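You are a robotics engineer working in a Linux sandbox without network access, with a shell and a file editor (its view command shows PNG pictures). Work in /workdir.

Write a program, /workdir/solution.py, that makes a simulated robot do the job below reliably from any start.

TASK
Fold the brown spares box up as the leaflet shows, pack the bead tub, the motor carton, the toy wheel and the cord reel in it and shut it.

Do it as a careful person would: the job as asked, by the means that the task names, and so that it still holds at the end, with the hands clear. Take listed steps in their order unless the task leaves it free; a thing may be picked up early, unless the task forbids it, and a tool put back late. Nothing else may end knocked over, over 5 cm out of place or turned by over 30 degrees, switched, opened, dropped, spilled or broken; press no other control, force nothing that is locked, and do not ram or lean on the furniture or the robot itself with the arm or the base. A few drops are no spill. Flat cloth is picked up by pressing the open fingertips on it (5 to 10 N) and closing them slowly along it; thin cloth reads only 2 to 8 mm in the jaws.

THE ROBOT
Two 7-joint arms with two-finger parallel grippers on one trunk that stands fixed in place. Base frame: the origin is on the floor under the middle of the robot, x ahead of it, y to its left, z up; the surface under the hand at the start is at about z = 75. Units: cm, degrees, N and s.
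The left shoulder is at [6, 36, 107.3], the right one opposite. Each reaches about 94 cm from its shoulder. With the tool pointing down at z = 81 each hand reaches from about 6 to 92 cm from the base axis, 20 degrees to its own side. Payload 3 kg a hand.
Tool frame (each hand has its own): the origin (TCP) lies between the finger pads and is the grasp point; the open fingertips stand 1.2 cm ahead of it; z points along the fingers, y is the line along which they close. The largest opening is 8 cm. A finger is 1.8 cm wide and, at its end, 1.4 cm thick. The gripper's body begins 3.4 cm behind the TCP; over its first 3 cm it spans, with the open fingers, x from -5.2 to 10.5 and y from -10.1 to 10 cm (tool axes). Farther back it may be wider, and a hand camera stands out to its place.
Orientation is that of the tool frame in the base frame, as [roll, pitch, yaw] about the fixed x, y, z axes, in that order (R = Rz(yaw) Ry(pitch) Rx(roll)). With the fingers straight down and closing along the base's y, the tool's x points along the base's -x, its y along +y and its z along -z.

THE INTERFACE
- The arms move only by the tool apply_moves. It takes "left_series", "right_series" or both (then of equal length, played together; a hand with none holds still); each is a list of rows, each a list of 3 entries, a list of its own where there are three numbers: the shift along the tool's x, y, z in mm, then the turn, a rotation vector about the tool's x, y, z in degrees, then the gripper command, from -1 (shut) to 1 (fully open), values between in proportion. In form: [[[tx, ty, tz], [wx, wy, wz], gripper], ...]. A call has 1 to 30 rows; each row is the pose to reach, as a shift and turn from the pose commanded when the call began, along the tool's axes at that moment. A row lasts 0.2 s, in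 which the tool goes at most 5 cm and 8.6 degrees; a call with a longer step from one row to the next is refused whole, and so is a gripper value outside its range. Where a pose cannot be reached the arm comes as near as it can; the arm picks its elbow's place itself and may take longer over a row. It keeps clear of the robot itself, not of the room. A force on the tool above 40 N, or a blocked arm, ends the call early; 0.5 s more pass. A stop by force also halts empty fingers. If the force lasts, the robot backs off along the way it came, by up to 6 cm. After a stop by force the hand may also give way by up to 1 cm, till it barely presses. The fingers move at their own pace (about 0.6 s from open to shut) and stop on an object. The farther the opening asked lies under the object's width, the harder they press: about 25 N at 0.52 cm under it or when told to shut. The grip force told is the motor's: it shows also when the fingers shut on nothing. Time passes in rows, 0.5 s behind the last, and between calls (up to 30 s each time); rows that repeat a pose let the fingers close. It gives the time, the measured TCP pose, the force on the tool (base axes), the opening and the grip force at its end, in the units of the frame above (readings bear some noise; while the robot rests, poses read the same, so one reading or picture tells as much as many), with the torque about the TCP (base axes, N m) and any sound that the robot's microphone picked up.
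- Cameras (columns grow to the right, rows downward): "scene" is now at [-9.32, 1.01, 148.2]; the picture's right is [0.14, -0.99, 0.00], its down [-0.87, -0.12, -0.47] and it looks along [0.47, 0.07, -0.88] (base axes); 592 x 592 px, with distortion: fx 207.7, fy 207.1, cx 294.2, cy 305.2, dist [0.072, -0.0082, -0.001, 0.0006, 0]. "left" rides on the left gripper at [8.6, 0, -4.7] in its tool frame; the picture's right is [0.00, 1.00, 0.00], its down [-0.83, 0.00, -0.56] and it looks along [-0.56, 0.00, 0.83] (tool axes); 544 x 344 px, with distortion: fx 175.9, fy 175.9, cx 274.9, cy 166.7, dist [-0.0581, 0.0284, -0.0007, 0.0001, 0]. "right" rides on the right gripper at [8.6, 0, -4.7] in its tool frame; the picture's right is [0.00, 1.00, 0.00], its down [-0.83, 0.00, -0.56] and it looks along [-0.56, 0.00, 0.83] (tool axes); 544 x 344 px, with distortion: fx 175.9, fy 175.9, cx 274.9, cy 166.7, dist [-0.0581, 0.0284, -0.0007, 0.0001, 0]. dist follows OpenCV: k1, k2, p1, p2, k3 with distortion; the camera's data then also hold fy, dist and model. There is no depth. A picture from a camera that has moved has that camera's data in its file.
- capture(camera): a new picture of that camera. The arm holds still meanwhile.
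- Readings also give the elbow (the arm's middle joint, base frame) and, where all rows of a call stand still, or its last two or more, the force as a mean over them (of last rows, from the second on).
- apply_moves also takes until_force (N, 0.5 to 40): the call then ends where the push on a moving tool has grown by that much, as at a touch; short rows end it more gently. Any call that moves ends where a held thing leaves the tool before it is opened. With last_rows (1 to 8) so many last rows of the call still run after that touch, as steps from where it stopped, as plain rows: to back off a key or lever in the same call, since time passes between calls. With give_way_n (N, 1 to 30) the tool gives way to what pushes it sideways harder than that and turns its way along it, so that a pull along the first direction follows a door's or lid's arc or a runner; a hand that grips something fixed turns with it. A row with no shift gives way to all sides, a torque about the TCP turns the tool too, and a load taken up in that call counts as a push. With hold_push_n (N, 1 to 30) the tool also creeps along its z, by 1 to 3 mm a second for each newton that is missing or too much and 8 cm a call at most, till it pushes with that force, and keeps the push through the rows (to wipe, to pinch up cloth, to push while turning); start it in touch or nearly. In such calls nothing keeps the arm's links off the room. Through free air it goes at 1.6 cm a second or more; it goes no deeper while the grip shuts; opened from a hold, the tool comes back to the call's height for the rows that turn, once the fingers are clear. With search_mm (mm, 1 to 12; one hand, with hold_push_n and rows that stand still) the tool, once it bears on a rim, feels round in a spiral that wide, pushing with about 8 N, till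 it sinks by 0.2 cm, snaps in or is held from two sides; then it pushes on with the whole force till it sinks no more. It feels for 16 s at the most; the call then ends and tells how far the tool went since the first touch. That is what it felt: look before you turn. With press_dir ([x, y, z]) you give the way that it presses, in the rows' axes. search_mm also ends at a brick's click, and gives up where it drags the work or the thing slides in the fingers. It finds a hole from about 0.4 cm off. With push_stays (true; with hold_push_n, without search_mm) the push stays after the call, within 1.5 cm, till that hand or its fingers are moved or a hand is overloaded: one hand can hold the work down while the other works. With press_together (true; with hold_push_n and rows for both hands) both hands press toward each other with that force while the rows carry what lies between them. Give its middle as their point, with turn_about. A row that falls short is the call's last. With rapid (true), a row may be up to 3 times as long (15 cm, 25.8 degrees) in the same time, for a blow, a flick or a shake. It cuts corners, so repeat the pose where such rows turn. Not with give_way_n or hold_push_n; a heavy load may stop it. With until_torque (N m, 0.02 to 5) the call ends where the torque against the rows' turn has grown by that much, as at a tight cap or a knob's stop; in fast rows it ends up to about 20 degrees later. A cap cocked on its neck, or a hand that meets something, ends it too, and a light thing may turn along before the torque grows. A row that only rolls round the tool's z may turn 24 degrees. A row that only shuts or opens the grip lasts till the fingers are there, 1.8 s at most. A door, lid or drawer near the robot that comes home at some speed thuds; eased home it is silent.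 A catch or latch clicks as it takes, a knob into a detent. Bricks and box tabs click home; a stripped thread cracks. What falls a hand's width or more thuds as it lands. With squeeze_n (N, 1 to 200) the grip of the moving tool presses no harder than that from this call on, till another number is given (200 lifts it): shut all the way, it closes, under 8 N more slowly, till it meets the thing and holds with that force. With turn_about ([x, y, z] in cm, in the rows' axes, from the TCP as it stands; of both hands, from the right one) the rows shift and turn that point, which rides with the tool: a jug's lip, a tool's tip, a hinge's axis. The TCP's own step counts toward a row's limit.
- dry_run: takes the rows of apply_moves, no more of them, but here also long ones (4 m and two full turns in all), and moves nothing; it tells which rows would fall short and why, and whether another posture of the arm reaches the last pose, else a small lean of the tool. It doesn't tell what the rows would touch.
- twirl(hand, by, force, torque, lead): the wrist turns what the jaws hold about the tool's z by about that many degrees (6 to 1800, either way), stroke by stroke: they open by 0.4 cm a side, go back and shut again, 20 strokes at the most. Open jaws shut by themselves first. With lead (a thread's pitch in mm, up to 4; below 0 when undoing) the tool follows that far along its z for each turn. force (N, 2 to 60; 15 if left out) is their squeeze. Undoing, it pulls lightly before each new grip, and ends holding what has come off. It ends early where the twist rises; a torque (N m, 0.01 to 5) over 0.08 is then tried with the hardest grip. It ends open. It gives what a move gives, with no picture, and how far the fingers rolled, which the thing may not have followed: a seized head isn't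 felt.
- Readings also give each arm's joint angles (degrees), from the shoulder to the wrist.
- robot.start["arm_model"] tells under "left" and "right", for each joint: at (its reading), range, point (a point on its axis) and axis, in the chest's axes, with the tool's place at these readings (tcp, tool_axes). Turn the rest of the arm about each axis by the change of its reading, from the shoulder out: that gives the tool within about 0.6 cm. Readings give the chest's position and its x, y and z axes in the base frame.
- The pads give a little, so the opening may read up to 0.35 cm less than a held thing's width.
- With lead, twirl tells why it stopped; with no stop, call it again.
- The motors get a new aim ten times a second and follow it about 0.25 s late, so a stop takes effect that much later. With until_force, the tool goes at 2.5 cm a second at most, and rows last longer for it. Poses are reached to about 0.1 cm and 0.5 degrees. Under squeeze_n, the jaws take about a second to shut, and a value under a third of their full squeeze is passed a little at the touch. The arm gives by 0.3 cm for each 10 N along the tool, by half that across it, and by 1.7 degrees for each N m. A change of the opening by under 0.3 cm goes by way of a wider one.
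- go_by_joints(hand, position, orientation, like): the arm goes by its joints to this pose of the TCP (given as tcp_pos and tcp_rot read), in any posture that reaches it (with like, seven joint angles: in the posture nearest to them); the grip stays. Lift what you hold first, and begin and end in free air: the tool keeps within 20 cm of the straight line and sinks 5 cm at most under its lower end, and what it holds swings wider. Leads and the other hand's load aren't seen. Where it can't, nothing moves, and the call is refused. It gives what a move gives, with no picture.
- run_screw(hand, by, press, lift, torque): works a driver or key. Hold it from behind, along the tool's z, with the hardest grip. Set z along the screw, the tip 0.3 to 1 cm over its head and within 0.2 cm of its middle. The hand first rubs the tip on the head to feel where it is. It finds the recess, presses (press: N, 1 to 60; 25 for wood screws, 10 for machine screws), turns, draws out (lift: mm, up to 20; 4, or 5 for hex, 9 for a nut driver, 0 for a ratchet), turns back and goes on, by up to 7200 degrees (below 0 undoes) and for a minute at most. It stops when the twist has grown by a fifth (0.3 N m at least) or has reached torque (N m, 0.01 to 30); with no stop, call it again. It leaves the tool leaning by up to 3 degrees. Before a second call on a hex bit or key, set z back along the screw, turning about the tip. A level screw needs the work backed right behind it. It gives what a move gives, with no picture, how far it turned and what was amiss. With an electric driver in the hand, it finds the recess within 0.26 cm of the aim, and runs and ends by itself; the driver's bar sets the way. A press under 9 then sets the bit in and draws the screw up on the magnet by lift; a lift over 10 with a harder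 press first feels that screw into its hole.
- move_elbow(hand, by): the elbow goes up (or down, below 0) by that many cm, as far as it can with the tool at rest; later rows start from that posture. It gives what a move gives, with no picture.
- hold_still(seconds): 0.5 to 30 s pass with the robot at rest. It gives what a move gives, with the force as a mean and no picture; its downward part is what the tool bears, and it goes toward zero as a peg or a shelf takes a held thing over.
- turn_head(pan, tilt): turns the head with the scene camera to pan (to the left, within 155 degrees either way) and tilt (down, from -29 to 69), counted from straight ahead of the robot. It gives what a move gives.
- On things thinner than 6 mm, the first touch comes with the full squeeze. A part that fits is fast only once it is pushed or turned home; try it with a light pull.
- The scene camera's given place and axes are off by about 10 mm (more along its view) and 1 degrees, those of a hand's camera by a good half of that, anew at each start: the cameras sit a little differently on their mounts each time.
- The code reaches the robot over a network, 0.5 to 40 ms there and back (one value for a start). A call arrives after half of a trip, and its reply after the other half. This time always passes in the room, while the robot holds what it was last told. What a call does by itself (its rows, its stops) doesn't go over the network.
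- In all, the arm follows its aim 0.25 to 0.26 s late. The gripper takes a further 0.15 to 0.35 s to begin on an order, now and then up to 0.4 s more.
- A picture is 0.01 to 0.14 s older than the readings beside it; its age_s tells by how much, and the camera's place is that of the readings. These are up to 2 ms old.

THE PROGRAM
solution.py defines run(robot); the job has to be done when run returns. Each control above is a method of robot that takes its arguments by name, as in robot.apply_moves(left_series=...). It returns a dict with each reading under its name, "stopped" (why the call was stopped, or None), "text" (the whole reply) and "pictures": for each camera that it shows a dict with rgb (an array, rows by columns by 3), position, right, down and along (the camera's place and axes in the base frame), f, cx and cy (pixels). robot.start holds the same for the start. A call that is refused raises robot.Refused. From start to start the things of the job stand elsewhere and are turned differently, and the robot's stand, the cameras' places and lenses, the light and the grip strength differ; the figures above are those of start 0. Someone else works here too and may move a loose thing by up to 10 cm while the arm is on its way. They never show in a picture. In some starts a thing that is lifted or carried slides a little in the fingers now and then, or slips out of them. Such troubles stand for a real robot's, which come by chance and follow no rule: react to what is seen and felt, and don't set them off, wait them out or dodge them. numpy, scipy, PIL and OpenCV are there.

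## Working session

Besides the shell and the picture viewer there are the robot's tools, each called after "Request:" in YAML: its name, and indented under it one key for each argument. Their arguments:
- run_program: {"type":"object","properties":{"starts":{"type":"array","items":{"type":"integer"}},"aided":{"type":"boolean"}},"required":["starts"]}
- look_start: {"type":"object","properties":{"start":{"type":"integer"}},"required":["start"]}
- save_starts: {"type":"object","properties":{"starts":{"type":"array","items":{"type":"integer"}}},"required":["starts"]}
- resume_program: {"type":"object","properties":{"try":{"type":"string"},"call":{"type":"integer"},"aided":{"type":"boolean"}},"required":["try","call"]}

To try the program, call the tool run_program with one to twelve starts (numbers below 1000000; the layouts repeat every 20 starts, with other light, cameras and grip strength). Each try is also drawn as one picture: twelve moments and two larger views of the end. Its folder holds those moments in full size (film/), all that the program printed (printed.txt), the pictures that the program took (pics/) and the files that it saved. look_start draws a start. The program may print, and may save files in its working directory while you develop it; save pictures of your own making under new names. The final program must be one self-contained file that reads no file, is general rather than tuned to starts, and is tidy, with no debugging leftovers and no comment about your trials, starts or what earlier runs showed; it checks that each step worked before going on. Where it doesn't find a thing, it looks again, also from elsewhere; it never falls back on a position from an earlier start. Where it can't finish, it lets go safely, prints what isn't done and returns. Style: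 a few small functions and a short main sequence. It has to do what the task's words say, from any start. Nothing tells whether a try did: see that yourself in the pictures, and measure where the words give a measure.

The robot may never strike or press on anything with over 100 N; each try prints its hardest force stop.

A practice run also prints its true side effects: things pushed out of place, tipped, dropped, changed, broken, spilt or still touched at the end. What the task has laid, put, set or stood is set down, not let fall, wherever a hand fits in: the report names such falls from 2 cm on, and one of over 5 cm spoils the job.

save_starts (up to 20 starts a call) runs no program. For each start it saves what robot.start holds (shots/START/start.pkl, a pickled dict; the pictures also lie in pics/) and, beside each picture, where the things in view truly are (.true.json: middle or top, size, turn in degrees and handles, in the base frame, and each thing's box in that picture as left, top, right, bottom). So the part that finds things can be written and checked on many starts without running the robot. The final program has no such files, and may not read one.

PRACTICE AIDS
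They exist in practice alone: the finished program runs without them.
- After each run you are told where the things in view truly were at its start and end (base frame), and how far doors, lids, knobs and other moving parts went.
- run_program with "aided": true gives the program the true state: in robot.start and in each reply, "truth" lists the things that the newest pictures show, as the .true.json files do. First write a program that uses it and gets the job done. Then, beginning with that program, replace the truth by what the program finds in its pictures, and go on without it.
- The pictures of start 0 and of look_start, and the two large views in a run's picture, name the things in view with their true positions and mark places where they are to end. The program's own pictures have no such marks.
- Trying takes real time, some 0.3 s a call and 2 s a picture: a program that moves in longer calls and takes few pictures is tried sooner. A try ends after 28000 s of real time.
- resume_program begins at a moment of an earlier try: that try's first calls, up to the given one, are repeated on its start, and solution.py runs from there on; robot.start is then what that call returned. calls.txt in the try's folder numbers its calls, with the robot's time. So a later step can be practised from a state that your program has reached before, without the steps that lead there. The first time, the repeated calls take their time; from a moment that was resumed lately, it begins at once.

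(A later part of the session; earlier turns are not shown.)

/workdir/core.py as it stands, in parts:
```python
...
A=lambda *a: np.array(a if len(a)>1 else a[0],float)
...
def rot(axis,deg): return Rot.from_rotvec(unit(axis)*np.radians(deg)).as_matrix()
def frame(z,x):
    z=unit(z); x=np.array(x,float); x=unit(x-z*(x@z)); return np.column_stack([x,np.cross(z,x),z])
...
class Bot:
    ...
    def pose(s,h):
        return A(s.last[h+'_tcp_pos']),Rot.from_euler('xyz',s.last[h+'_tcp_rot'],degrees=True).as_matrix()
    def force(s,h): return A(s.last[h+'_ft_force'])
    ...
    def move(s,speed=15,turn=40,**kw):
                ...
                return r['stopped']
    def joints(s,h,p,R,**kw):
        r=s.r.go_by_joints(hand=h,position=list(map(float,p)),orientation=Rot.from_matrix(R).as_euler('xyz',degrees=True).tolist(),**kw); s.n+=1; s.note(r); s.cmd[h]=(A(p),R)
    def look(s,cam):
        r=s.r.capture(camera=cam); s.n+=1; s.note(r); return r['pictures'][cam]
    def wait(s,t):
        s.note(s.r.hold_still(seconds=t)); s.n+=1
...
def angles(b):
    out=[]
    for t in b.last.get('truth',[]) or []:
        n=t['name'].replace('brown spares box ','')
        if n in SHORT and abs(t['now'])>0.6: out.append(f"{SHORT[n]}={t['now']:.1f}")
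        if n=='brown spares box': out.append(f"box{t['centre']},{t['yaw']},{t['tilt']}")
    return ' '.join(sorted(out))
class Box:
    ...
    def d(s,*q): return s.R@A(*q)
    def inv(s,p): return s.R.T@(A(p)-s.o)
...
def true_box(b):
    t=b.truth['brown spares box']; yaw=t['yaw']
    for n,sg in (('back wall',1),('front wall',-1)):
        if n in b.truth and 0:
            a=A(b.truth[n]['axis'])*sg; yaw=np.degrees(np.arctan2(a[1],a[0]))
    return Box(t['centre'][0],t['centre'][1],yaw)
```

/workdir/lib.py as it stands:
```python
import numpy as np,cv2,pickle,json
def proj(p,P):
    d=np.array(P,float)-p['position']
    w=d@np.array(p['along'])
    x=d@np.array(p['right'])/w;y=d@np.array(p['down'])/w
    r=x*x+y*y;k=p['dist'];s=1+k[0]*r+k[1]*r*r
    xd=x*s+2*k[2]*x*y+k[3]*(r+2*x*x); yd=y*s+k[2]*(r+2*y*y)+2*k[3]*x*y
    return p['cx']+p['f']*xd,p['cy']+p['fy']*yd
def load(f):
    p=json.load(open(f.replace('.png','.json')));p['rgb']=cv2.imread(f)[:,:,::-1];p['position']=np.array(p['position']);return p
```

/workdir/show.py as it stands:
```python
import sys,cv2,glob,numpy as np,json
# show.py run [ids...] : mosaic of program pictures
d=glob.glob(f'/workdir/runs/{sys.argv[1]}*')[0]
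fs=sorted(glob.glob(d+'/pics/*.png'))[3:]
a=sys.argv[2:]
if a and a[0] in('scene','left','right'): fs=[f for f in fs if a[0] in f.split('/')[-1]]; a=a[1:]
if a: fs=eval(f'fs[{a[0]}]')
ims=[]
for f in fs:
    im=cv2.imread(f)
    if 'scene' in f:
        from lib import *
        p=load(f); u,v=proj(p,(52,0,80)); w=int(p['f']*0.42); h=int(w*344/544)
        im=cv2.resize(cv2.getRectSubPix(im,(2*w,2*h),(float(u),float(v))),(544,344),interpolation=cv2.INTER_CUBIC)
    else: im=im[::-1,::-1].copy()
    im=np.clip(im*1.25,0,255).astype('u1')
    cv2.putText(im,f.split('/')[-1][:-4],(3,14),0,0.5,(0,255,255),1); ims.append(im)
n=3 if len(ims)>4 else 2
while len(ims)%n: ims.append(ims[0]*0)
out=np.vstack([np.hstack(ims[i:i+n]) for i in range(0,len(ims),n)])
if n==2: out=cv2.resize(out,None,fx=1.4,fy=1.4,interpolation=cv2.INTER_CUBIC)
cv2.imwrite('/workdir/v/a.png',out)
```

```bash
cd /workdir && cat > e3.py <<'EOF'
UP=A(0,0,1)
def main(robot):
    b=Bot(robot); b.allow=3; h='left'
    R0=frame((0,0,-1),(-1,0,0))
    b.move(right=[(A(45,-45,105),)],left=[(A(62,46,85),R0)])
    def probe(tag,R,zexp):
        b.move(left=[(A(62,46,75+zexp+0.9),R)])
        b.move(left=[(A(62,46,75+zexp-1.2),R)],speed=0.7,until_force=3)
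        p,Rm=b.pose(h); T=A(b.last['left_wrist_torque']); F=b.force(h)
        print(tag,'z %.2f exp %.2f'%(p[2]-75,zexp),'zaxis',Rm[:,2],'F',F,'T',T,b.last['t'])
        b.move(left=[(p+UP*2.5,)])
    for a in (0,8,16,25,35):
        c,s=np.cos(np.radians(a)),np.sin(np.radians(a))
        probe('roll%d'%a,R0@rot((1,0,0),a),1.2*c+5.4*s)
    for a in (15,30,45,55,62):
        c,s=np.cos(np.radians(a)),np.sin(np.radians(a))
        probe('pitch%d'%a,R0@rot((0,1,0),a),max(1.2*c+.9*s,-3.4*c+5.2*s))
    print(b.pose(h)[1])
EOF
cat core.py e3.py > solution.py; python3 -c "
exec(open('core.py').read())
R0=frame((0,0,-1),(-1,0,0)); print(R0@rot((0,1,0),30))"
```

```text
[[-0.87  0.   -0.5 ]
 [ 0.    1.    0.  ]
 [ 0.5   0.   -0.87]]
```

Request:
run_program:
  starts: [12]
  aided: true

```text
start 12: the program ran to its end; ended at 45 s after 31 calls; force stops 0; side effects: none; picture: runs/017_start12/film.png
truly, at the start (base frame, cm): brown spares box middle [49.7, 8.2, 75.1], turned 175.0 degrees; bead tub middle [48.4, 40.5, 76.3], turned 13.0 degrees; brown spares box inside top [49.7, 8.0, 75.3], turned 175.0 degrees; motor carton middle [35.8, 42.0, 76.3], turned 74.0 degrees; toy wheel middle [44.5, -33.2, 76.0], turned -82.0 degrees; cord reel middle [37.2, -27.4, 76.3], turned 156.0 degrees; leaflet middle [79.8, -4.1, 88.3], turned -86.0 degrees; brown spares box left lid wing middle [58.0, -14.0, 75.1], turned to 0.0 degrees (shut 90.0, open 0.0); brown spares box inner wall middle [51.1, 24.9, 75.1], turned to -0.0 degrees (shut 90.0, open 0.0); brown spares box left back ear middle [60.0, -3.5, 75.1], turned to 0.0 degrees (shut 90.0, open 0.0); brown spares box wall top middle [50.9, 22.0, 75.1], turned to -0.0 degrees (shut 90.0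, open 0.0); brown spares box lid flap middle [47.0, -22.6, 75.1], turned to 0.0 degrees (shut 90.0, open 0.0); brown spares box lid middle [47.9, -12.8, 75.1], turned to 0.0 degrees (shut 90.0, open 0.0); brown spares box left front ear middle [61.9, 18.0, 75.1], turned to -0.0 degrees (shut 90.0, open 0.0); brown spares box front wall middle [50.6, 19.0, 75.1], turned to -0.0 degrees (shut 90.0, open 0.0); brown spares box back wall middle [48.8, -2.6, 75.1], turned to -0.0 degrees (shut 90.0, open 0.0)
truly, at the end (base frame, cm): brown spares box middle [49.7, 8.2, 75.1], turned 175.0 degrees; bead tub middle [48.4, 40.5, 76.3], turned 13.0 degrees; brown spares box inside top [49.7, 8.0, 75.3], turned 175.0 degrees; motor carton middle [35.8, 42.0, 76.3], turned 74.0 degrees; toy wheel middle [44.5, -33.2, 76.0], turned -82.0 degrees; cord reel middle [37.2, -27.4, 76.3], turned 156.0 degrees; brown spares box inner wall middle [51.1, 24.9, 75.1], turned to -0.0 degrees (shut 90.0, open 0.0); brown spares box wall top middle [50.9, 22.0, 75.1], turned to -0.0 degrees (shut 90.0, open 0.0); brown spares box left front ear middle [61.9, 18.0, 75.1], turned to -0.0 degrees (shut 90.0, open 0.0); brown spares box front wall middle [50.6, 19.0, 75.1], turned to -0.0 degrees (shut 90.0, open 0.0); brown spares box right front ear middle [39.3, 19.9, 75.1], turned to -0.0 degrees (shut 90.0, open 0.0); brown spares box lid flap middle [47.0, -22.6, 75.1], turned to 0.0 degrees (shut 90.0, open 0.0); brown spares box left side middle [61.0, 7.2, 75.1], turned to -0.0 degrees (shut 90.0, open 0.0); brown spares box right side middle [38.4, 9.2, 75.1], turned to -0.0 degrees (shut 90.0, open 0.0); brown spares box lid middle [47.9, -12.8, 75.1], turned to 0.0 degrees (shut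 90.0, open 0.0)
truly, parts that move: brown spares box left lid wing turns from 90 (shut) to 0 (open) degrees: 0 at the start, 0 to 0 on the way, 0 at the end; brown spares box inner wall turns from 90 (shut) to 0 (open) degrees: -0 at the start, -0 to -0 on the way, -0 at the end; brown spares box left back ear turns from 90 (shut) to 0 (open) degrees: 0 at the start, 0 to 0 on the way, 0 at the end; brown spares box wall top turns from 90 (shut) to 0 (open) degrees: -0 at the start, -0 to -0 on the way, -0 at the end; brown spares box lid flap turns from 90 (shut) to 0 (open) degrees: 0 at the start, 0 to 0 on the way, 0 at the end; brown spares box lid turns from 90 (shut) to 0 (open) degrees: 0 at the start, 0 to 0 on the way, 0 at the end; brown spares box left front ear turns from 90 (shut) to 0 (open) degrees: -0 at the start, -0 to -0 on the way, -0 at the end; brown spares box front wall turns from 90 (shut) to 0 (open) degrees: -0 at the start, -0 to -0 on the way, -0 at the end
roll0 z 1.21 exp 1.20 zaxis [ 0.  0. -1.] F [ 0.7 -0.1  0.7] T [ 0.03 -0.02 -0.02] 7.2
roll8 z 1.98 exp 1.94 zaxis [-0.   -0.14 -0.99] F [ 0.3  0.3 -0.5] T [-0.01 -0.04 -0.01] 11.1
roll16 z 2.65 exp 2.64 zaxis [-0.   -0.27 -0.96] F [ 0.2 -0.9  1.6] T [ 0.03 -0.01  0.  ] 14.7
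roll25 z 3.43 exp 3.37 zaxis [ 0.   -0.43 -0.9 ] F [ 0.   0.6 -0.3] T [0.01 0.01 0.  ] 18.6
roll35 z 4.09 exp 4.08 zaxis [ 0.01 -0.57 -0.82] F [ 0.1 -0.3  1.1] T [ 0.01  0.   -0.01] 22.6
pitch15 z 1.41 exp 1.39 zaxis [-0.26 -0.   -0.97] F [-0.1 -0.6  0.8] T [0.   0.02 0.01] 27.3
pitch30 z 1.54 exp 1.49 zaxis [-0.5  -0.   -0.86] F [-0.5  1.5  0.8] T [0.02 0.02 0.02] 31.2
pitch45 z 1.49 exp 1.48 zaxis [-0.71  0.   -0.71] F [-0.2 -0.5  0.3] T [-0.01  0.03  0.01] 35.2
pitch55 z 1.65 exp 2.31 zaxis [-0.82  0.   -0.58] F [-0.6  0.3  0.6] T [ 0.01 -0.04 -0.02] 40.1
pitch62 z 2.47 exp 3.00 zaxis [-0.88 -0.   -0.47] F [0.5 0.3 0.5] T [ 0.01 -0.03  0.01] 44.5
[[-0.47  0.   -0.88]
 [ 0.    1.   -0.  ]
 [ 0.88 -0.   -0.47]]
```

```bash
cd /workdir && cat > e4.py <<'EOF'
UP=A(0,0,1)
class Hinge:
    def __init__(s,b,B,h,o,n,cam): s.b,s.B,s.h,s.o,s.n,s.cam=b,B,h,A(o),A(n),A(cam)
    def tool(s,phi):
        c,sn=np.cos(np.radians(phi)),np.sin(np.radians(phi))
        e=s.n*c+UP*sn; z=s.n*sn-UP*c
        return e,z,s.B.tool(z,s.cam)
    def tips(s):
        b,B,n=s.b,s.B,s.n
        p,R=b.pose(s.h); p=B.inv(p); R=B.R.T@R; w=b.last[s.h+'_width']; e=R[:,1]*np.sign(R[:,1]@n)
        ti=p+1.2*R[:,2]-e*w/2-s.o; to=p+1.2*R[:,2]+e*w/2-s.o
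        return A(ti@n,ti[2]),A(to@n,to[2]),np.degrees(np.arcsin(e[2])),w
    def rep(s,tag):
        b=s.b; i,o,phi,w=s.tips()
        print(b.n,tag,'in',i,'out',o,'phi %.1f'%phi,'w',w,'gf',b.last[s.h+'_gripper_force'],'F',s.B.R.T@b.force(s.h),angles(b),b.last['t'])
    def stand(s,d,phi,w,N,lift=0):
        e,z,R=s.tool(phi); k=1.4 if phi>0 else 0
        p=s.o+s.n*(d-k)+UP*(.3+lift)+e*(k+w/2)-1.2*z-UP*.03*N
        return s.B.p(p),s.tool(phi+1.7*N*(w/2+k)/100)[2]
    def grasp(s,th,r=3.0):
        e,z,R=s.tool(th-90)
        return s.B.p(s.o+UP*.15-z*r),R
def main(robot):
    b=Bot(robot); b.allow=1; B=true_box(b); h='left'
    H=Hinge(b,B,h,(8.65,0,0),(1,0,0),(0,-1,0)); d=-2.5
    b.move(right=[(A(45,-45,105),)],left=[H.stand(d,-2,8,0,8)])
    b.move(left=[H.stand(d,-2,8,0,.6)]); b.look(h)
    b.move(left=[H.stand(d,-1.6,8,20)],speed=1); H.rep('press')
    for top in [14,18,22]:
        b.move(left=[(None,None,-1)],squeeze_n=16); H.rep('squeeze')
        i,o,phi,w=H.tips()
        b.move(left=[H.stand(i[0],top,w-top/80,26)],turn=40); H.rep(top)
        b.move(left=[(None,None,1)]); H.rep('open')
        H.B=true_box(b)
        b.move(left=[H.stand(d,top,8,0,.2),H.stand(d,-1,8,0,.2)],turn=30)
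        b.move(left=[H.stand(d,-1.2,8,20)],speed=1); H.rep('back')
    b.look(h)
EOF
cat core.py e4.py > solution.py
```

```text
(no output)
```

Request:
run_program:
  starts: [12]
  aided: true

```text
start 12: the program ran to its end; ended at 39 s after 17 calls; force stops 2, the hardest at 46 N; side effects: spares is still touched; picture: runs/018_start12/film.png
truly, at the start (base frame, cm): brown spares box middle [49.7, 8.2, 75.1], turned 175.0 degrees; bead tub middle [48.4, 40.5, 76.3], turned 13.0 degrees; brown spares box inside top [49.7, 8.0, 75.3], turned 175.0 degrees; motor carton middle [35.8, 42.0, 76.3], turned 74.0 degrees; toy wheel middle [44.5, -33.2, 76.0], turned -82.0 degrees; cord reel middle [37.2, -27.4, 76.3], turned 156.0 degrees; leaflet middle [79.8, -4.1, 88.3], turned -86.0 degrees; brown spares box left lid wing middle [58.0, -14.0, 75.1], turned to 0.0 degrees (shut 90.0, open 0.0); brown spares box inner wall middle [51.1, 24.9, 75.1], turned to -0.0 degrees (shut 90.0, open 0.0); brown spares box left back ear middle [60.0, -3.5, 75.1], turned to 0.0 degrees (shut 90.0, open 0.0); brown spares box wall top middle [50.9, 22.0, 75.1], turned to -0.0 degrees (shut 90.0, open 0.0); brown spares box lid flap middle [47.0, -22.6, 75.1], turned to 0.0 degrees (shut 90.0, open 0.0); brown spares box lid middle [47.9, -12.8, 75.1], turned to 0.0 degrees (shut 90.0, open 0.0); brown spares box left front ear middle [61.9, 18.0, 75.1], turned to -0.0 degrees (shut 90.0, open 0.0); brown spares box front wall middle [50.6, 19.0, 75.1], turned to -0.0 degrees (shut 90.0, open 0.0); brown spares box back wall middle [48.8, -2.6, 75.1], turned to -0.0 degrees (shut 90.0, open 0.0)
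truly, at the end (base frame, cm): brown spares box middle [52.9, 7.4, 75.1], turned 175.0 degrees; bead tub middle [48.4, 40.5, 76.3], turned 13.0 degrees; brown spares box inside top [52.9, 7.2, 75.3], turned 175.0 degrees; motor carton middle [35.8, 42.0, 76.3], turned 74.0 degrees; toy wheel middle [44.5, -33.2, 76.0], turned -82.0 degrees; cord reel middle [37.2, -27.4, 76.3], turned 156.0 degrees; brown spares box right side middle [41.7, 8.4, 75.2], turned to 0.8 degrees (shut 90.0, open 0.0); brown spares box right front ear middle [42.7, 19.1, 75.2], turned to 0.4 degrees (shut 90.0, open 0.0); brown spares box right back ear middle [40.7, -2.3, 75.2], turned to 0.7 degrees (shut 90.0, open 0.0); brown spares box front wall middle [53.9, 18.2, 75.2], turned to 0.3 degrees (shut 90.0, open 0.0); brown spares box back wall middle [51.9, -3.4, 75.2], turned to 0.1 degrees (shut 90.0, open 0.0); brown spares box wall top middle [54.2, 21.2, 75.2], turned to -0.1 degrees (shut 90.0, open 0.0); brown spares box inner wall middle [54.5, 24.1, 75.2], turned to -0.0 degrees (shut 90.0, open 0.0); brown spares box right lid wing middle [40.8, -13.0, 75.2], turned to 0.1 degrees (shut 90.0, open 0.0); brown spares box left side middle [64.2, 6.4, 75.2], turned to 0.2 degrees (shut 90.0, open 0.0); brown spares box lid middle [51.0, -13.6, 75.2], turned to -0.1 degrees (shut 90.0, open 0.0)
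truly, parts that move: brown spares box left lid wing turns from 90 (shut) to 0 (open) degrees: 0 at the start, 0 to 0 on the way, 0 at the end; brown spares box inner wall turns from 90 (shut) to 0 (open) degrees: -0 at the start, -0 to -0 on the way, -0 at the end; brown spares box left back ear turns from 90 (shut) to 0 (open) degrees: 0 at the start, 0 to 0 on the way, 0 at the end; brown spares box wall top turns from 90 (shut) to 0 (open) degrees: -0 at the start, -0.1 to -0 on the way, -0.1 at the end; brown spares box lid flap turns from 90 (shut) to 0 (open) degrees: 0 at the start, 0 to 0 on the way, 0 at the end; brown spares box lid turns from 90 (shut) to 0 (open) degrees: 0 at the start, -0.3 to 0 on the way, -0.1 at the end; brown spares box left front ear turns from 90 (shut) to 0 (open) degrees: -0 at the start, -0 to 0.3 on the way, 0.3 at the end; brown spares box front wall turns from 90 (shut) to 0 (open) degrees: -0 at the start, -0 to 0.6 on the way, 0.3 at the end
4 press in [-2.5  0.3] out [5.44 0.08] phi -1.6 w 7.94 gf 0.1 F [ 4.09  1.46 15.  ] box[49.8, 8.2, 75.1],175.0,0 6.1
5 squeeze in [-2.29  0.3 ] out [5.23 0.12] phi -1.4 w 7.52 gf 13.7 F [ 4.07  0.56 15.8 ] box[49.7, 8.2, 75.1],175.0,0 11.6
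6 14 in [-0.76  0.61] out [2.9 1.6] phi 15.2 w 3.79 gf 0.8 F [-3.9  -1.34  9.7 ] box[48.5, 8.5, 75.1],176.0,0 13.4
7 open in [-2.79  0.53] out [4.85 2.44] phi 14.0 w 7.88 gf 0.1 F [ 4.27  0.47 12.2 ] box[50.1, 8.1, 75.1],175.0,0 15.4
9 back in [-2.55  0.28] out [5.4  0.12] phi -1.1 w 7.95 gf 0.0 F [ 3.01 -4.56 16.9 ] box[50.3, 8.0, 75.1],175.0,0 18.2
10 squeeze in [-2.21  0.3 ] out [5.1  0.18] phi -0.9 w 7.31 gf 15.0 F [ 4.29 -2.03 17.  ] RS=0.7 box[50.2, 8.0, 75.1],175.0,0 23.8
11 18 in [-0.36  0.78] out [2.4  1.76] phi 19.5 w 2.93 gf 1.1 F [-1.05 -0.59 12.8 ] box[48.6, 8.3, 75.1],176.0,0 25.8
  STOP stopped in row 1 (left hand): the force on the tool passed its limit at 40 N (the readings are from after the 
12 open in [-1.55  0.74] out [3.89 2.58] phi 18.7 w 5.74 gf 0.0 F [0.5  0.04 4.  ] RBE=0.9 box[50.6, 7.9, 75.1],175.0,0 27.0
14 back in [-2.38  0.31] out [5.54 0.29] phi -0.2 w 7.92 gf 0.0 F [ 4.15 -1.54 12.5 ] RBE=0.8 box[51.5, 7.7, 75.1],174.0,0 30.0
15 squeeze in [-1.24  0.31] out [4.43 0.31] phi 0.0 w 5.67 gf 14.0 F [ 4.33 -1.33 15.6 ] RBE=0.7 RS=1.0 box[51.4, 7.7, 75.1],175.0,0 35.6
16 22 in [0.64 0.9 ] out [1.83 1.44] phi 24.5 w 1.31 gf 0.1 F [0.8  1.17 1.7 ] RBE=0.7 RS=0.7 box[50.2, 8.0, 75.1],176.0,0 37.4
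  STOP stopped in row 1 (left hand): the force on the tool passed its limit at 46 N (the readings are from after the 
aborted
```

```bash
cd /workdir && cat > edge0.py <<'EOF'
from lib import *
out={}
for s in range(20):
    p=load(f'shots/{s}/pics/000_scene.png')
    T={t['name']:t for t in json.load(open(f'shots/{s}/pics/000_scene.true.json'))['things']}
    xs=np.arange(15,100,.2); ys=np.arange(-50,50,.2)
    X,Y=np.meshgrid(xs,ys,indexing='ij'); P=np.stack([X,Y,X*0+75],-1)
    u,v=proj(p,P); im=cv2.remap(np.ascontiguousarray(p['rgb']),u.astype('f4'),v.astype('f4'),cv2.INTER_LINEAR).astype(float)
    ye=(im[...,0]+im[...,1])/2-im[...,2]; ye=ye/(im.sum(-1)/3+10)
    br=im[...,2]
    pts=[]
    for j in range(0,len(ys),10):
        i=np.argmax(ye[:200,j])
        if ye[i,j]>.6:
            g=np.diff(br[i:i+15,j]); pts.append((ys[j],xs[i+np.argmax(g)]+.1))
    pts=np.array(pts); k=np.polyfit(*pts.T,1)
    for _ in range(4):
        m=abs(np.polyval(k,pts[:,0])-pts[:,1])<max(.4,np.median(abs(np.polyval(k,pts[:,0])-pts[:,1]))*2); k=np.polyfit(*pts[m].T,1)
    L=T.get('leaflet',{}).get('centre',[0,0])
    print(s,'edge x %.1f slope %.1f'%(k[1],np.degrees(k[0])),m.sum(),'box',T['brown spares box']['centre'][:2],'leaflet',L[:2],'d %.1f'%(L[0]-k[1]),T.get('leaflet',{}).get('yaw'))
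    out[s]=list(k)
json.dump(out,open('edges.json','w'))
EOF
python3 edge0.py; python3 -c "
import pickle,numpy as np
s=pickle.load(open('/workdir/shots/12/start.pkl','rb'))
import pprint; m=s['arm_model']
for h in m: 
  print(h); pprint.pprint(m[h],width=200,compact=True)
"
```

```text
0 edge x 30.9 slope -0.5 48 box [47.1, 7.1] leaflet [0, 0] d -30.9 None
1 edge x 42.7 slope -0.3 49 box [58.5, 2.8] leaflet [0, 0] d -42.7 None
2 edge x 25.6 slope 0.7 45 box [46.9, 4.8] leaflet [74.2, 9.6] d 48.6 -92.0
3 edge x 34.9 slope -0.1 49 box [51.9, 2.8] leaflet [87.5, -3.0] d 52.6 -90.0
4 edge x 40.4 slope -0.7 46 box [57.9, -7.1] leaflet [0, 0] d -40.4 None
5 edge x 35.8 slope 1.1 45 box [49.7, -3.9] leaflet [0, 0] d -35.8 None
6 edge x 37.1 slope -0.6 50 box [54.5, -4.3] leaflet [0, 0] d -37.1 None
7 edge x 43.3 slope -0.5 46 box [66.9, 10.7] leaflet [0, 0] d -43.3 None
8 edge x 34.7 slope -0.6 46 box [50.3, -0.7] leaflet [0, 0] d -34.7 None
9 edge x 41.3 slope -0.4 45 box [54.7, -4.1] leaflet [0, 0] d -41.3 None
10 edge x 33.0 slope 0.9 49 box [58.1, 2.8] leaflet [0, 0] d -33.0 None
11 edge x 36.6 slope 0.4 49 box [55.9, -7.4] leaflet [0, 0] d -36.6 None
12 edge x 28.7 slope -0.9 49 box [49.7, 8.2] leaflet [79.8, -4.1] d 51.1 -86.0
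13 edge x 43.6 slope 1.0 50 box [64.6, 3.9] leaflet [0, 0] d -43.6 None
14 edge x 36.5 slope -1.2 36 box [53.2, 8.8] leaflet [0, 0] d -36.5 None
15 edge x 34.5 slope -0.4 50 box [56.1, -0.8] leaflet [0, 0] d -34.5 None
16 edge x 43.4 slope 1.3 50 box [63.4, 2.2] leaflet [0, 0] d -43.4 None
17 edge x 32.8 slope 0.6 46 box [45.9, 17.2] leaflet [77.3, 9.5] d 44.5 -87.0
18 edge x 44.1 slope -0.5 36 box [62.2, 15.9] leaflet [0, 0] d -44.1 None
19 edge x 24.9 slope 0.4 49 box [43.0, 5.1] leaflet [73.6, 10.3] d 48.7 -100.0
left
{'at': [0.31, -2.42, -0.26, 126.28, -0.01, 56.13, 0.08],
 'axis': [[0.0, 0.0, -1.0], [0.0054, 1.0, 0.0], [0.0422, -0.0002, -0.9991], [0.0009, 1.0, -0.0002], [-0.8304, 0.0008, 0.5572], [0.001, 1.0, 0.0], [-0.0001, 0.0, 1.0]],
 'point': [[6.0, 36.0, 0.0], [6.0, 36.0, 0.0], [4.67, 36.01, 31.57], [12.91, 36.0, 31.92], [49.39, 35.97, 17.37], [49.39, 35.97, 17.37], [58.19, 35.96, 6.68]],
 'range': [[-164.0, 164.0], [-99.0, 99.0], [-164.0, 164.0], [6.0, 174.0], [-164.0, 164.0], [-33.0, 179.0], [-209.0, 119.0]],
 'slides': [False, False, False, False, False, False, False],
 'tcp': [58.2, 35.96, -3.32],
 'tool_axes': [[-1.0, -0.0004, -0.0001], [-0.0004, 1.0, 0.0], [0.0001, 0.0, -1.0]]}
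right
{'at': [10.94, 15.6, 4.48, 105.53, -1.41, 58.92, 15.95],
 'axis': [[0.0, 0.0, 1.0], [-0.1897, 0.9818, 0.0], [0.2641, 0.051, 0.9632], [-0.2629, 0.9646, 0.021], [0.8234, 0.2357, -0.5162], [-0.2752, 0.9614, 0.0], [0.0, 0.0, -1.0]],
 'point': [[6.0, -36.0, 0.0], [6.0, -36.0, 0.0], [14.34, -34.39, 30.44], [22.0, -32.25, 28.22], [57.77, -22.22, 15.46], [57.77, -22.22, 15.46], [66.23, -19.8, 4.76]],
 'range': [[-164.0, 164.0], [-99.0, 99.0], [-164.0, 164.0], [6.0, 174.0], [-164.0, 164.0], [-33.0, 179.0], [-209.0, 119.0]],
 'slides': [False, False, False, False, False, False, False],
 'tcp': [66.23, -19.8, -5.24],
 'tool_axes': [[-1.0, -0.0004, 0.0], [-0.0004, 1.0, 0.0], [0.0, 0.0, -1.0]]}
```

```bash
cd /workdir && python3 - <<'EOF'
s=open('core.py').read()
s=s.replace("    def joints(s,","""    def dry(s,**paths):
        args={}
        for h,path in paths.items():
            p0,R0=s.cmd[h]
            args[h+'_series']=[[(R0.T@(w[0]-p0)*10).tolist(),np.degrees(Rot.from_matrix(R0.T@w[1]).as_rotvec()).tolist(),s.g[h]] for w in path]
        r=s.r.dry_run(**args); s.n+=1; return r
    def joints(s,""")
open('core.py','w').write(s)
EOF
cat > e5.py <<'EOF'
UP=A(0,0,1); U=A(1,0,0); V=A(0,1,0)
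def lean(B,out,deg,camout=True):
    """tool leaning along out by deg, fingers spread across it"""
    out=A(out); a=np.radians(deg)
    return B.tool(-UP*np.cos(a)-out*np.sin(a),out if camout else -out)
def at(B,tip,R,off=(0,0,0)):
    return B.p(tip)-R@(A(0,0,1.2)+A(off)),R
def main(robot):
    b=Bot(robot); b.allow=1; B=true_box(b); N,F='left','right'; edge=24.9
    def rep(tag): print(b.n,tag,'N',B.inv(b.pose(N)[0]),B.R.T@b.force(N),'F',B.inv(b.pose(F)[0]),B.R.T@b.force(F),angles(b),b.last['t'])
    def cage(B,z,gap): return {N:[at(B,(13.97+.9+gap,4,z),lean(B,U,0))],F:[at(B,(-13.97-.9-gap,4,z),lean(B,-U,0))]}
    c=cage(B,15,1.5)
    b.move(**{N:c[N]}); b.joints(F,*c[F][0]); print(b.last['left_joint angles'],b.last['right_joint angles'])
    b.move(**cage(B,1,1.5)); b.move(**cage(B,.15,1.2),speed=2); b.move(**cage(B,.15,.15),speed=3); rep('cage')
    B=Box(edge+11,B.o[1],180)
    b.move(**cage(B,.15,.15),speed=6,turn=20); rep('moved')
    b.move(**cage(B,.15,1)); b.move(**cage(B,3,1)); b.look('scene')
    B=true_box(b)
    RH=lean(B,-U,15); RA=lean(B,U,35)
    b.move(**{F:[at(B,(-4,0,3),RH,(.9,0,0))],N:[at(B,(16,0,3),RA,(-.9,0,0))]}); rep('ready')
    print(b.last['left_joint angles'],b.last['right_joint angles'])
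    def push(th,deg,s=2):
        R=lean(B,U,deg); e=A(8.65+5.32*np.cos(np.radians(th))+.15*np.sin(np.radians(th)),0,.15+5.32*np.sin(np.radians(th))-.15*np.cos(np.radians(th)))
        if th<=90-deg: return at(B,e,R,(-.9,0,-s))
        r=5.32-s
        return at(B,(8.65+r*np.cos(np.radians(th))+.15*np.sin(np.radians(th)),0,.15+r*np.sin(np.radians(th))-.15*np.cos(np.radians(th))),R,(-.9,0,0))
    p,R=push(0,35); b.move(**{N:[(p+B.d(1.5,0,-.5),R),(p-UP*.5,R)]},speed=6)
    b.move(**{F:[at(B,(-4,0,.5),RH,(.9,0,0))]},speed=6)
    b.move(**{F:[(None,),(None,),(None,)]},hold_push_n=22,press_dir=list(RH.T@-UP),push_stays=True); rep('hold')
    print(b.dry(**{N:[push(th,35,1.5) for th in (30,60,90,110,125)]})['text'][:600])
    b.look('scene')
    last=0
    for top in (20,30,45,60,90,110,125):
        b.move(**{N:[push(th,35,1.5) for th in range(last,top+1,5)]},speed=6); rep(top)
        b.wait(2); rep('held')
        last=max(0,top-40)
        b.move(**{N:[push(th,35,1.5) for th in range(top,last-1,-5)]},speed=6); rep('back')
        b.look('scene')
    b.wait(10); rep('later'); b.wait(30); rep('later')
EOF
cat core.py e5.py > solution.py
```

```text
(no output)
```

Request:
run_program:
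  starts: [19]
  aided: true

```text
start 19: the program ran to its end; ended at 109 s after 45 calls; force stops 1, the hardest at 40 N; side effects: spares is still touched; picture: runs/019_start19/film.png
truly, at the start (base frame, cm): brown spares box middle [43.0, 5.1, 75.1], turned 178.0 degrees; bead tub middle [36.4, 36.9, 76.3], turned -175.0 degrees; brown spares box inside top [43.0, 4.9, 75.3], turned 178.0 degrees; motor carton middle [49.3, 29.8, 76.3], turned 25.0 degrees; toy wheel middle [61.5, -30.0, 76.0], turned -68.0 degrees; cord reel middle [35.8, -35.2, 76.3], turned -31.0 degrees; brown spares box left lid wing middle [52.6, -16.7, 75.1], turned to 0.0 degrees (shut 90.0, open 0.0); brown spares box lid flap middle [42.1, -25.9, 75.1], turned to 0.0 degrees (shut 90.0, open 0.0); leaflet middle [73.6, 10.3, 88.3], turned -100.0 degrees; brown spares box left front ear middle [54.5, 15.5, 75.1], turned to -0.0 degrees (shut 90.0, open 0.0); brown spares box lid middle [42.4, -16.1, 75.1], turned to 0.0 degrees (shut 90.0, open 0.0); brown spares box inner wall middle [43.4, 21.8, 75.1], turned to -0.0 degrees (shut 90.0, open 0.0); brown spares box left back ear middle [54.0, -6.0, 75.1], turned to 0.0 degrees (shut 90.0, open 0.0); brown spares box wall top middle [43.3, 18.9, 75.1], turned to -0.0 degrees (shut 90.0, open 0.0); brown spares box front wall middle [43.3, 15.9, 75.1], turned to -0.0 degrees (shut 90.0, open 0.0); brown spares box back wall middle [42.7, -5.8, 75.1], turned to -0.0 degrees (shut 90.0, open 0.0)
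truly, at the end (base frame, cm): brown spares box middle [36.5, 5.0, 75.1], turned -179.0 degrees; bead tub middle [36.4, 36.9, 76.3], turned -175.0 degrees; brown spares box inside top [36.5, 4.8, 75.3], turned -179.0 degrees; motor carton middle [49.3, 29.8, 76.3], turned 25.0 degrees; toy wheel middle [61.5, -30.0, 76.0], turned -68.0 degrees; cord reel middle [35.8, -35.2, 76.3], turned -31.0 degrees; brown spares box right side middle [25.2, 4.7, 75.1], turned to 0.0 degrees (shut 90.0, open 0.0); brown spares box left side middle [47.8, 5.2, 75.2], turned to 0.6 degrees (shut 90.0, open 0.0); brown spares box front wall middle [36.3, 15.8, 75.2], turned to 0.1 degrees (shut 90.0, open 0.0); brown spares box back wall middle [36.7, -5.9, 75.1], turned to 0.0 degrees (shut 90.0, open 0.0); brown spares box right front ear middle [25.0, 15.5, 75.2], turned to 0.1 degrees (shut 90.0, open 0.0); brown spares box right back ear middle [25.4, -6.0, 75.2], turned to 0.1 degrees (shut 90.0, open 0.0); brown spares box left front ear middle [47.6, 15.9, 75.2], turned to 0.1 degrees (shut 90.0, open 0.0); brown spares box left back ear middle [48.0, -5.6, 75.2], turned to 0.1 degrees (shut 90.0, open 0.0); brown spares box wall top middle [36.2, 18.8, 75.2], turned to -0.0 degrees (shut 90.0, open 0.0); brown spares box inner wall middle [36.1, 21.7, 75.2], turned to -0.0 degrees (shut 90.0, open 0.0)
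truly, parts that move: brown spares box left lid wing turns from 90 (shut) to 0 (open) degrees: 0 at the start, 0 to 0 on the way, 0 at the end; brown spares box lid flap turns from 90 (shut) to 0 (open) degrees: 0 at the start, 0 to 0 on the way, 0 at the end; brown spares box left front ear turns from 90 (shut) to 0 (open) degrees: -0 at the start, -0 to 0.1 on the way, 0.1 at the end; brown spares box lid turns from 90 (shut) to 0 (open) degrees: 0 at the start, 0 to 0 on the way, -0 at the end; brown spares box inner wall turns from 90 (shut) to 0 (open) degrees: -0 at the start, -0 to -0 on the way, -0 at the end; brown spares box left back ear turns from 90 (shut) to 0 (open) degrees: 0 at the start, 0 to 0.2 on the way, 0.1 at the end; brown spares box wall top turns from 90 (shut) to 0 (open) degrees: -0 at the start, -0 to -0 on the way, -0 at the end; brown spares box front wall turns from 90 (shut) to 0 (open) degrees: -0 at the start, -0 to 0.1 on the way, 0.1 at the end
.1 -1.7] F [-3.56  0.    1.71] [-0.28  1.31  3.5 ] box[36.5, 5.0, 75.1],-179.0,0 26.5
21 held N [14.9  -0.03  0.92] [ 0.41  0.59 -0.3 ] F [-3.56  0.    1.71] [-0.19  0.4   2.1 ] box[36.5, 5.0, 75.1],-179.0,0 29.0
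  off by left 1.7
22 back N [14.97 -0.04  0.88] [0.1 0.1 0.7] F [-3.56  0.    1.71] [-0.4   0.21  2.9 ] box[36.5, 5.0, 75.1],-179.0,0 30.0
  off by left 2.87
24 45 N [14.97 -0.04  0.88] [ 0.58 -1.11 -0.2 ] F [-3.56  0.    1.71] [-0.69  0.41  2.5 ] box[36.5, 5.0, 75.1],-179.0,0 30.8
25 held N [14.97 -0.04  0.88] [ 0.29 -0.31 -0.2 ] F [-3.56  0.    1.71] [-0.62 -0.89  2.3 ] box[36.5, 5.0, 75.1],-179.0,0 33.3
26 back N [14.3  -0.03  1.06] [ 0.48 -1.21  5.4 ] F [-3.55 -0.02  1.75] [0.82 1.39 3.7 ] RS=-5.3 box[36.4, 5.0, 75.3],-179.0,1 35.6
  off by left 1.25
28 60 N [11.87 -0.07  5.07] [ 0.08 -0.9   0.1 ] F [-3.54  0.    1.7 ] [0.21 0.3  3.3 ] box[36.5, 5.0, 75.1],-179.0,0 38.6
29 held N [11.85 -0.07  5.06] [ 0.09 -0.8   0.4 ] F [-3.54  0.    1.7 ] [-0.38  1.31  3.  ] box[36.5, 5.0, 75.1],-179.0,0 41.1
30 back N [14.28  0.05  1.18] [ 1.47 -1.93  3.5 ] F [-3.55  0.    1.73] [0.91 0.68 2.6 ] RS=-2.4 box[36.5, 5.0, 75.2],-179.0,0 43.7
32 90 N [10.28  0.11  4.48] [ 0.2 -0.1  0.4] F [-3.56  0.    1.7 ] [-0.09  0.6   2.4 ] box[36.5, 5.0, 75.1],-179.0,0 47.3
33 held N [10.28  0.09  4.48] [0.12 0.9  0.3 ] F [-3.56  0.    1.7 ] [-0.19  0.5   2.1 ] box[36.5, 5.0, 75.1],-179.0,0 49.8
34 back N [12.75  0.02  3.42] [-0.29  0.61 -0.9 ] F [-3.55  0.    1.7 ] [ 0.59 -0.41  1.8 ] box[36.5, 5.0, 75.1],-179.0,0 52.1
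36 110 N [8.93 0.02 4.25] [ 0.6  -0.01  0.1 ] F [-3.55  0.    1.7 ] [0.1 0.1 2.1] box[36.5, 5.0, 75.1],-179.0,0 55.3
37 held N [8.88 0.01 4.26] [-0.4  -0.09  0.3 ] F [-3.55  0.    1.7 ] [-0.19  0.5   2.  ] box[36.5, 5.0, 75.1],-179.0,0 57.9
38 back N [11.49  0.03  4.2 ] [ 0.51  0.29 -0.1 ] F [-3.55  0.    1.7 ] [0.92 0.88 2.9 ] box[36.5, 5.0, 75.1],-179.0,0 60.2
40 125 N [8.   0.13 3.84] [-0.78  0.91 -0.4 ] F [-3.55  0.    1.7 ] [ 0.59 -0.31  1.9 ] box[36.5, 5.0, 75.1],-179.0,0 63.2
41 held N [8.01 0.11 3.85] [-0.1  0.   0.3] F [-3.55  0.    1.7 ] [0.31 0.39 2.8 ] box[36.5, 5.0, 75.1],-179.0,0 65.7
42 back N [10.59  0.04  4.39] [-0.29  0.51  0.5 ] F [-3.55  0.    1.7 ] [-0.38  0.91  2.2 ] box[36.5, 5.0, 75.1],-179.0,0 68.1
44 later N [10.59  0.05  4.4 ] [0.2 0.1 0.2] F [-3.55  0.    1.7 ] [0.42 0.99 2.7 ] box[36.5, 5.0, 75.1],-179.0,0 78.6
45 later N [10.59  0.05  4.4 ] [0.1 0.1 0.1] F [-3.55  0.    1.7 ] [ 0.1 -0.   2.9] box[36.5, 5.0, 75.1],-179.0,0 109.2
```

```bash
cd /workdir && head -22 runs/019*/printed.txt | cut -c1-420; python3 show.py 019 scene 0:2
```

```text
[27.4, -10.0, 33.4, 155.5, 9.6, 33.2, 50.4] [-4.4, 36.1, 44.1, 103.6, -30.6, 52.9, -124.8]
5 cage N [14.98  4.06  1.35] [ 1.41 -0.35  0.2 ] F [-15.06   4.04   1.39] [-0.11  0.2   0.  ] box[43.0, 5.1, 75.1],178.0,0 11.3
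6 moved N [14.99  4.01  1.37] [ 0.5 -0.6  1.3] F [-15.05   4.04   1.39] [-0.2  0.5  0. ] box[36.1, 5.0, 75.2],-179.0,0 13.0
10 ready N [17.3   0.08  3.54] [ 0.3   0.19 -0.7 ] F [-3.48  0.08  4.41] [-0.09  0.8  -1.2 ] box[36.1, 5.0, 75.2],-179.0,0 17.9
[159.1, 43.4, -52.3, 163.9, 41.9, 1.5, 70.9] [0.0, 41.9, 46.8, 121.5, -29.2, 43.3, -115.0]
  off by left 3.43
13 hold N [16.54  0.02  0.92] [ 0.8  -0.01  0.4 ] F [-3.47  0.02  1.66] [ 6.41  6.39 21.6 ] box[36.1, 5.0, 75.1],-179.0,0 21.3
every row is in reach
  off by left 2.28
16 20 N [16.54  0.02  0.92] [ 0.1  0.2 -0.4] F [-3.47  0.01  1.66] [ 5.4   5.51 23.3 ] box[36.1, 5.0, 75.1],-179.0,0 22.1
17 held N [16.54  0.02  0.92] [0.4  0.19 0.3 ] F [-3.48  0.    1.66] [ 4.98  4.31 22.1 ] box[36.1, 5.0, 75.1],-179.0,0 24.6
  STOP stopped in row 3 (right hand): the force on the tool passed its limit at 40 N (the readings are from after the
18 back N [14.91 -0.02  1.01] [ 0.59 -0.81 -0.3 ] F [-3.54 -0.02  1.71] [-0.3  -0.19  1.1 ] box[36.4, 5.0, 75.1],-179.0,0 25.7
20 30 N [14.89 -0.04  0.92] [-0.1 -0.1 -1.7] F [-3.56  0.    1.71] [-0.28  1.31  3.5 ] box[36.5, 5.0, 75.1],-179.0,0 26.5
21 held N [14.9  -0.03  0.92] [ 0.41  0.59 -0.3 ] F [-3.56  0.    1.71] [-0.19  0.4   2.1 ] box[36.5, 5.0, 75.1],-179.0,0 29.0
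  off by left 1.7
22 back N [14.97 -0.04  0.88] [0.1 0.1 0.7] F [-3.56  0.    1.71] [-0.4   0.21  2.9 ] box[36.5, 5.0, 75.1],-179.0,0 30.0
  off by left 2.87
24 45 N [14.97 -0.04  0.88] [ 0.58 -1.11 -0.2 ] F [-3.56  0.    1.71] [-0.69  0.41  2.5 ] box[36.5, 5.0, 75.1],-179.0,0 30.8
25 held N [14.97 -0.04  0.88] [ 0.29 -0.31 -0.2 ] F [-3.56  0.    1.71] [-0.62 -0.89  2.3 ] box[36.5, 5.0, 75.1],-179.0,0 33.3
26 back N [14.3  -0.03  1.06] [ 0.48 -1.21  5.4 ] F [-3.55 -0.02  1.75] [0.82 1.39 3.7 ] RS=-5.3 box[36.4, 5.0, 75.3],-179.0,1 35.6
  off by left 1.25
```

View /workdir/runs/019_start19/film.png

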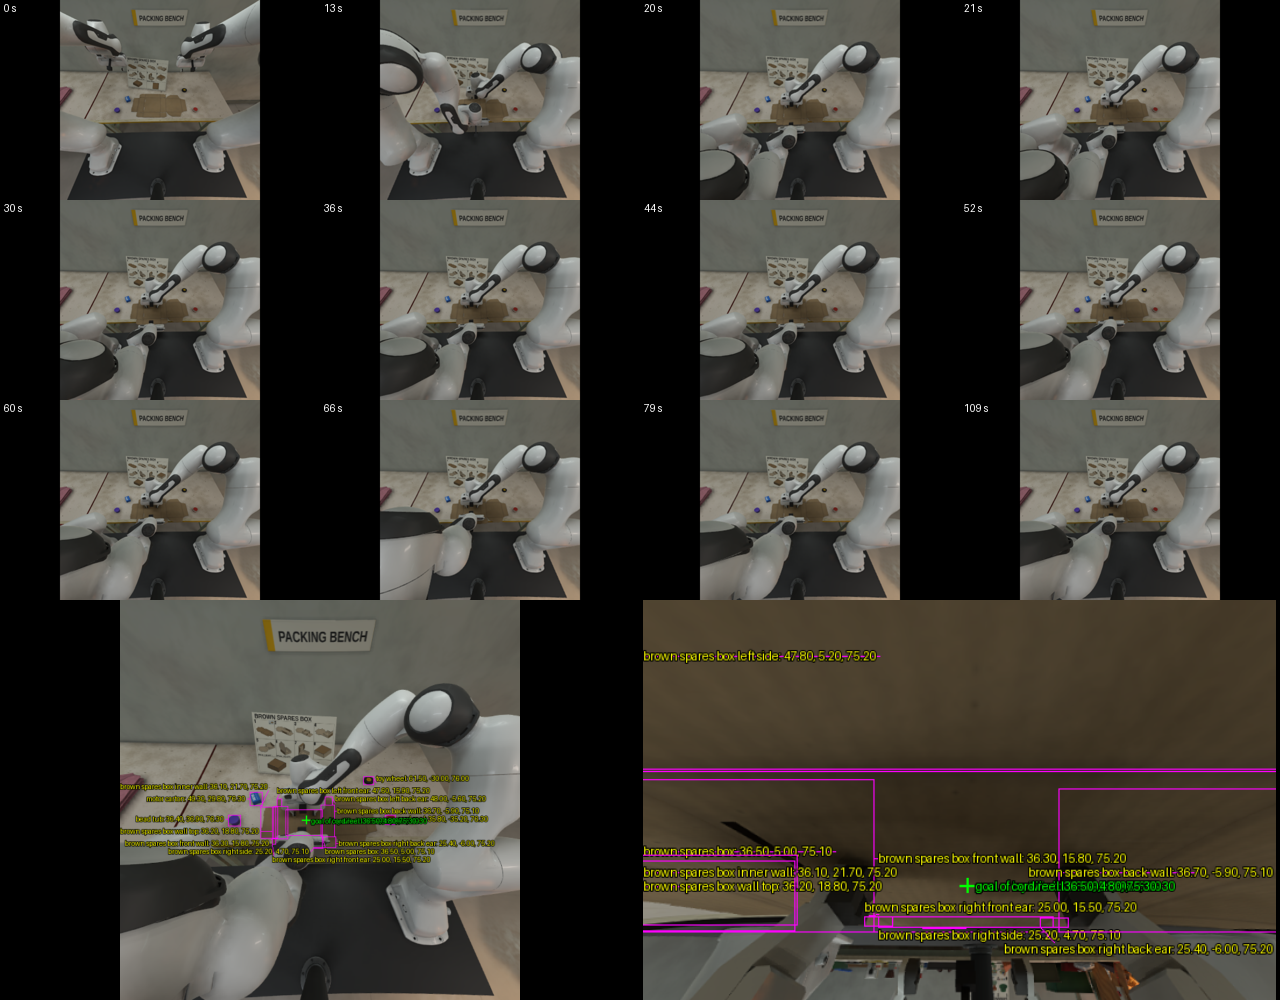

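```bash
cd /workdir && python3 -c "
from lib import *
ims=[]
for s in (19,2):
    p=load(f'shots/{s}/pics/000_scene.png')
    xs=np.arange(45,-5,-.1); ys=np.arange(45,-45,-.1)
    X,Y=np.meshgrid(xs,ys,indexing='ij'); P=np.stack([X,Y,X*0+74],-1)
    u,v=proj(p,P); im=cv2.remap(np.ascontiguousarray(p['rgb'][:,:,::-1]),u.astype('f4'),v.astype('f4'),cv2.INTER_CUBIC)
    im=np.clip(im*1.8,0,255).astype('u1')
    for x in range(0,45,5): cv2.line(im,(0,(45-x)*10),(25,(45-x)*10),(0,255,255)); cv2.putText(im,str(x),(28,(45-x)*10+4),0,.4,(0,255,255)); cv2.line(im,(445,(45-x)*10),(455,(45-x)*10),(0,255,255))
    ims.append(im)
cv2.imwrite('v/a.png',np.vstack(ims))"
```

```text
(no output)
```

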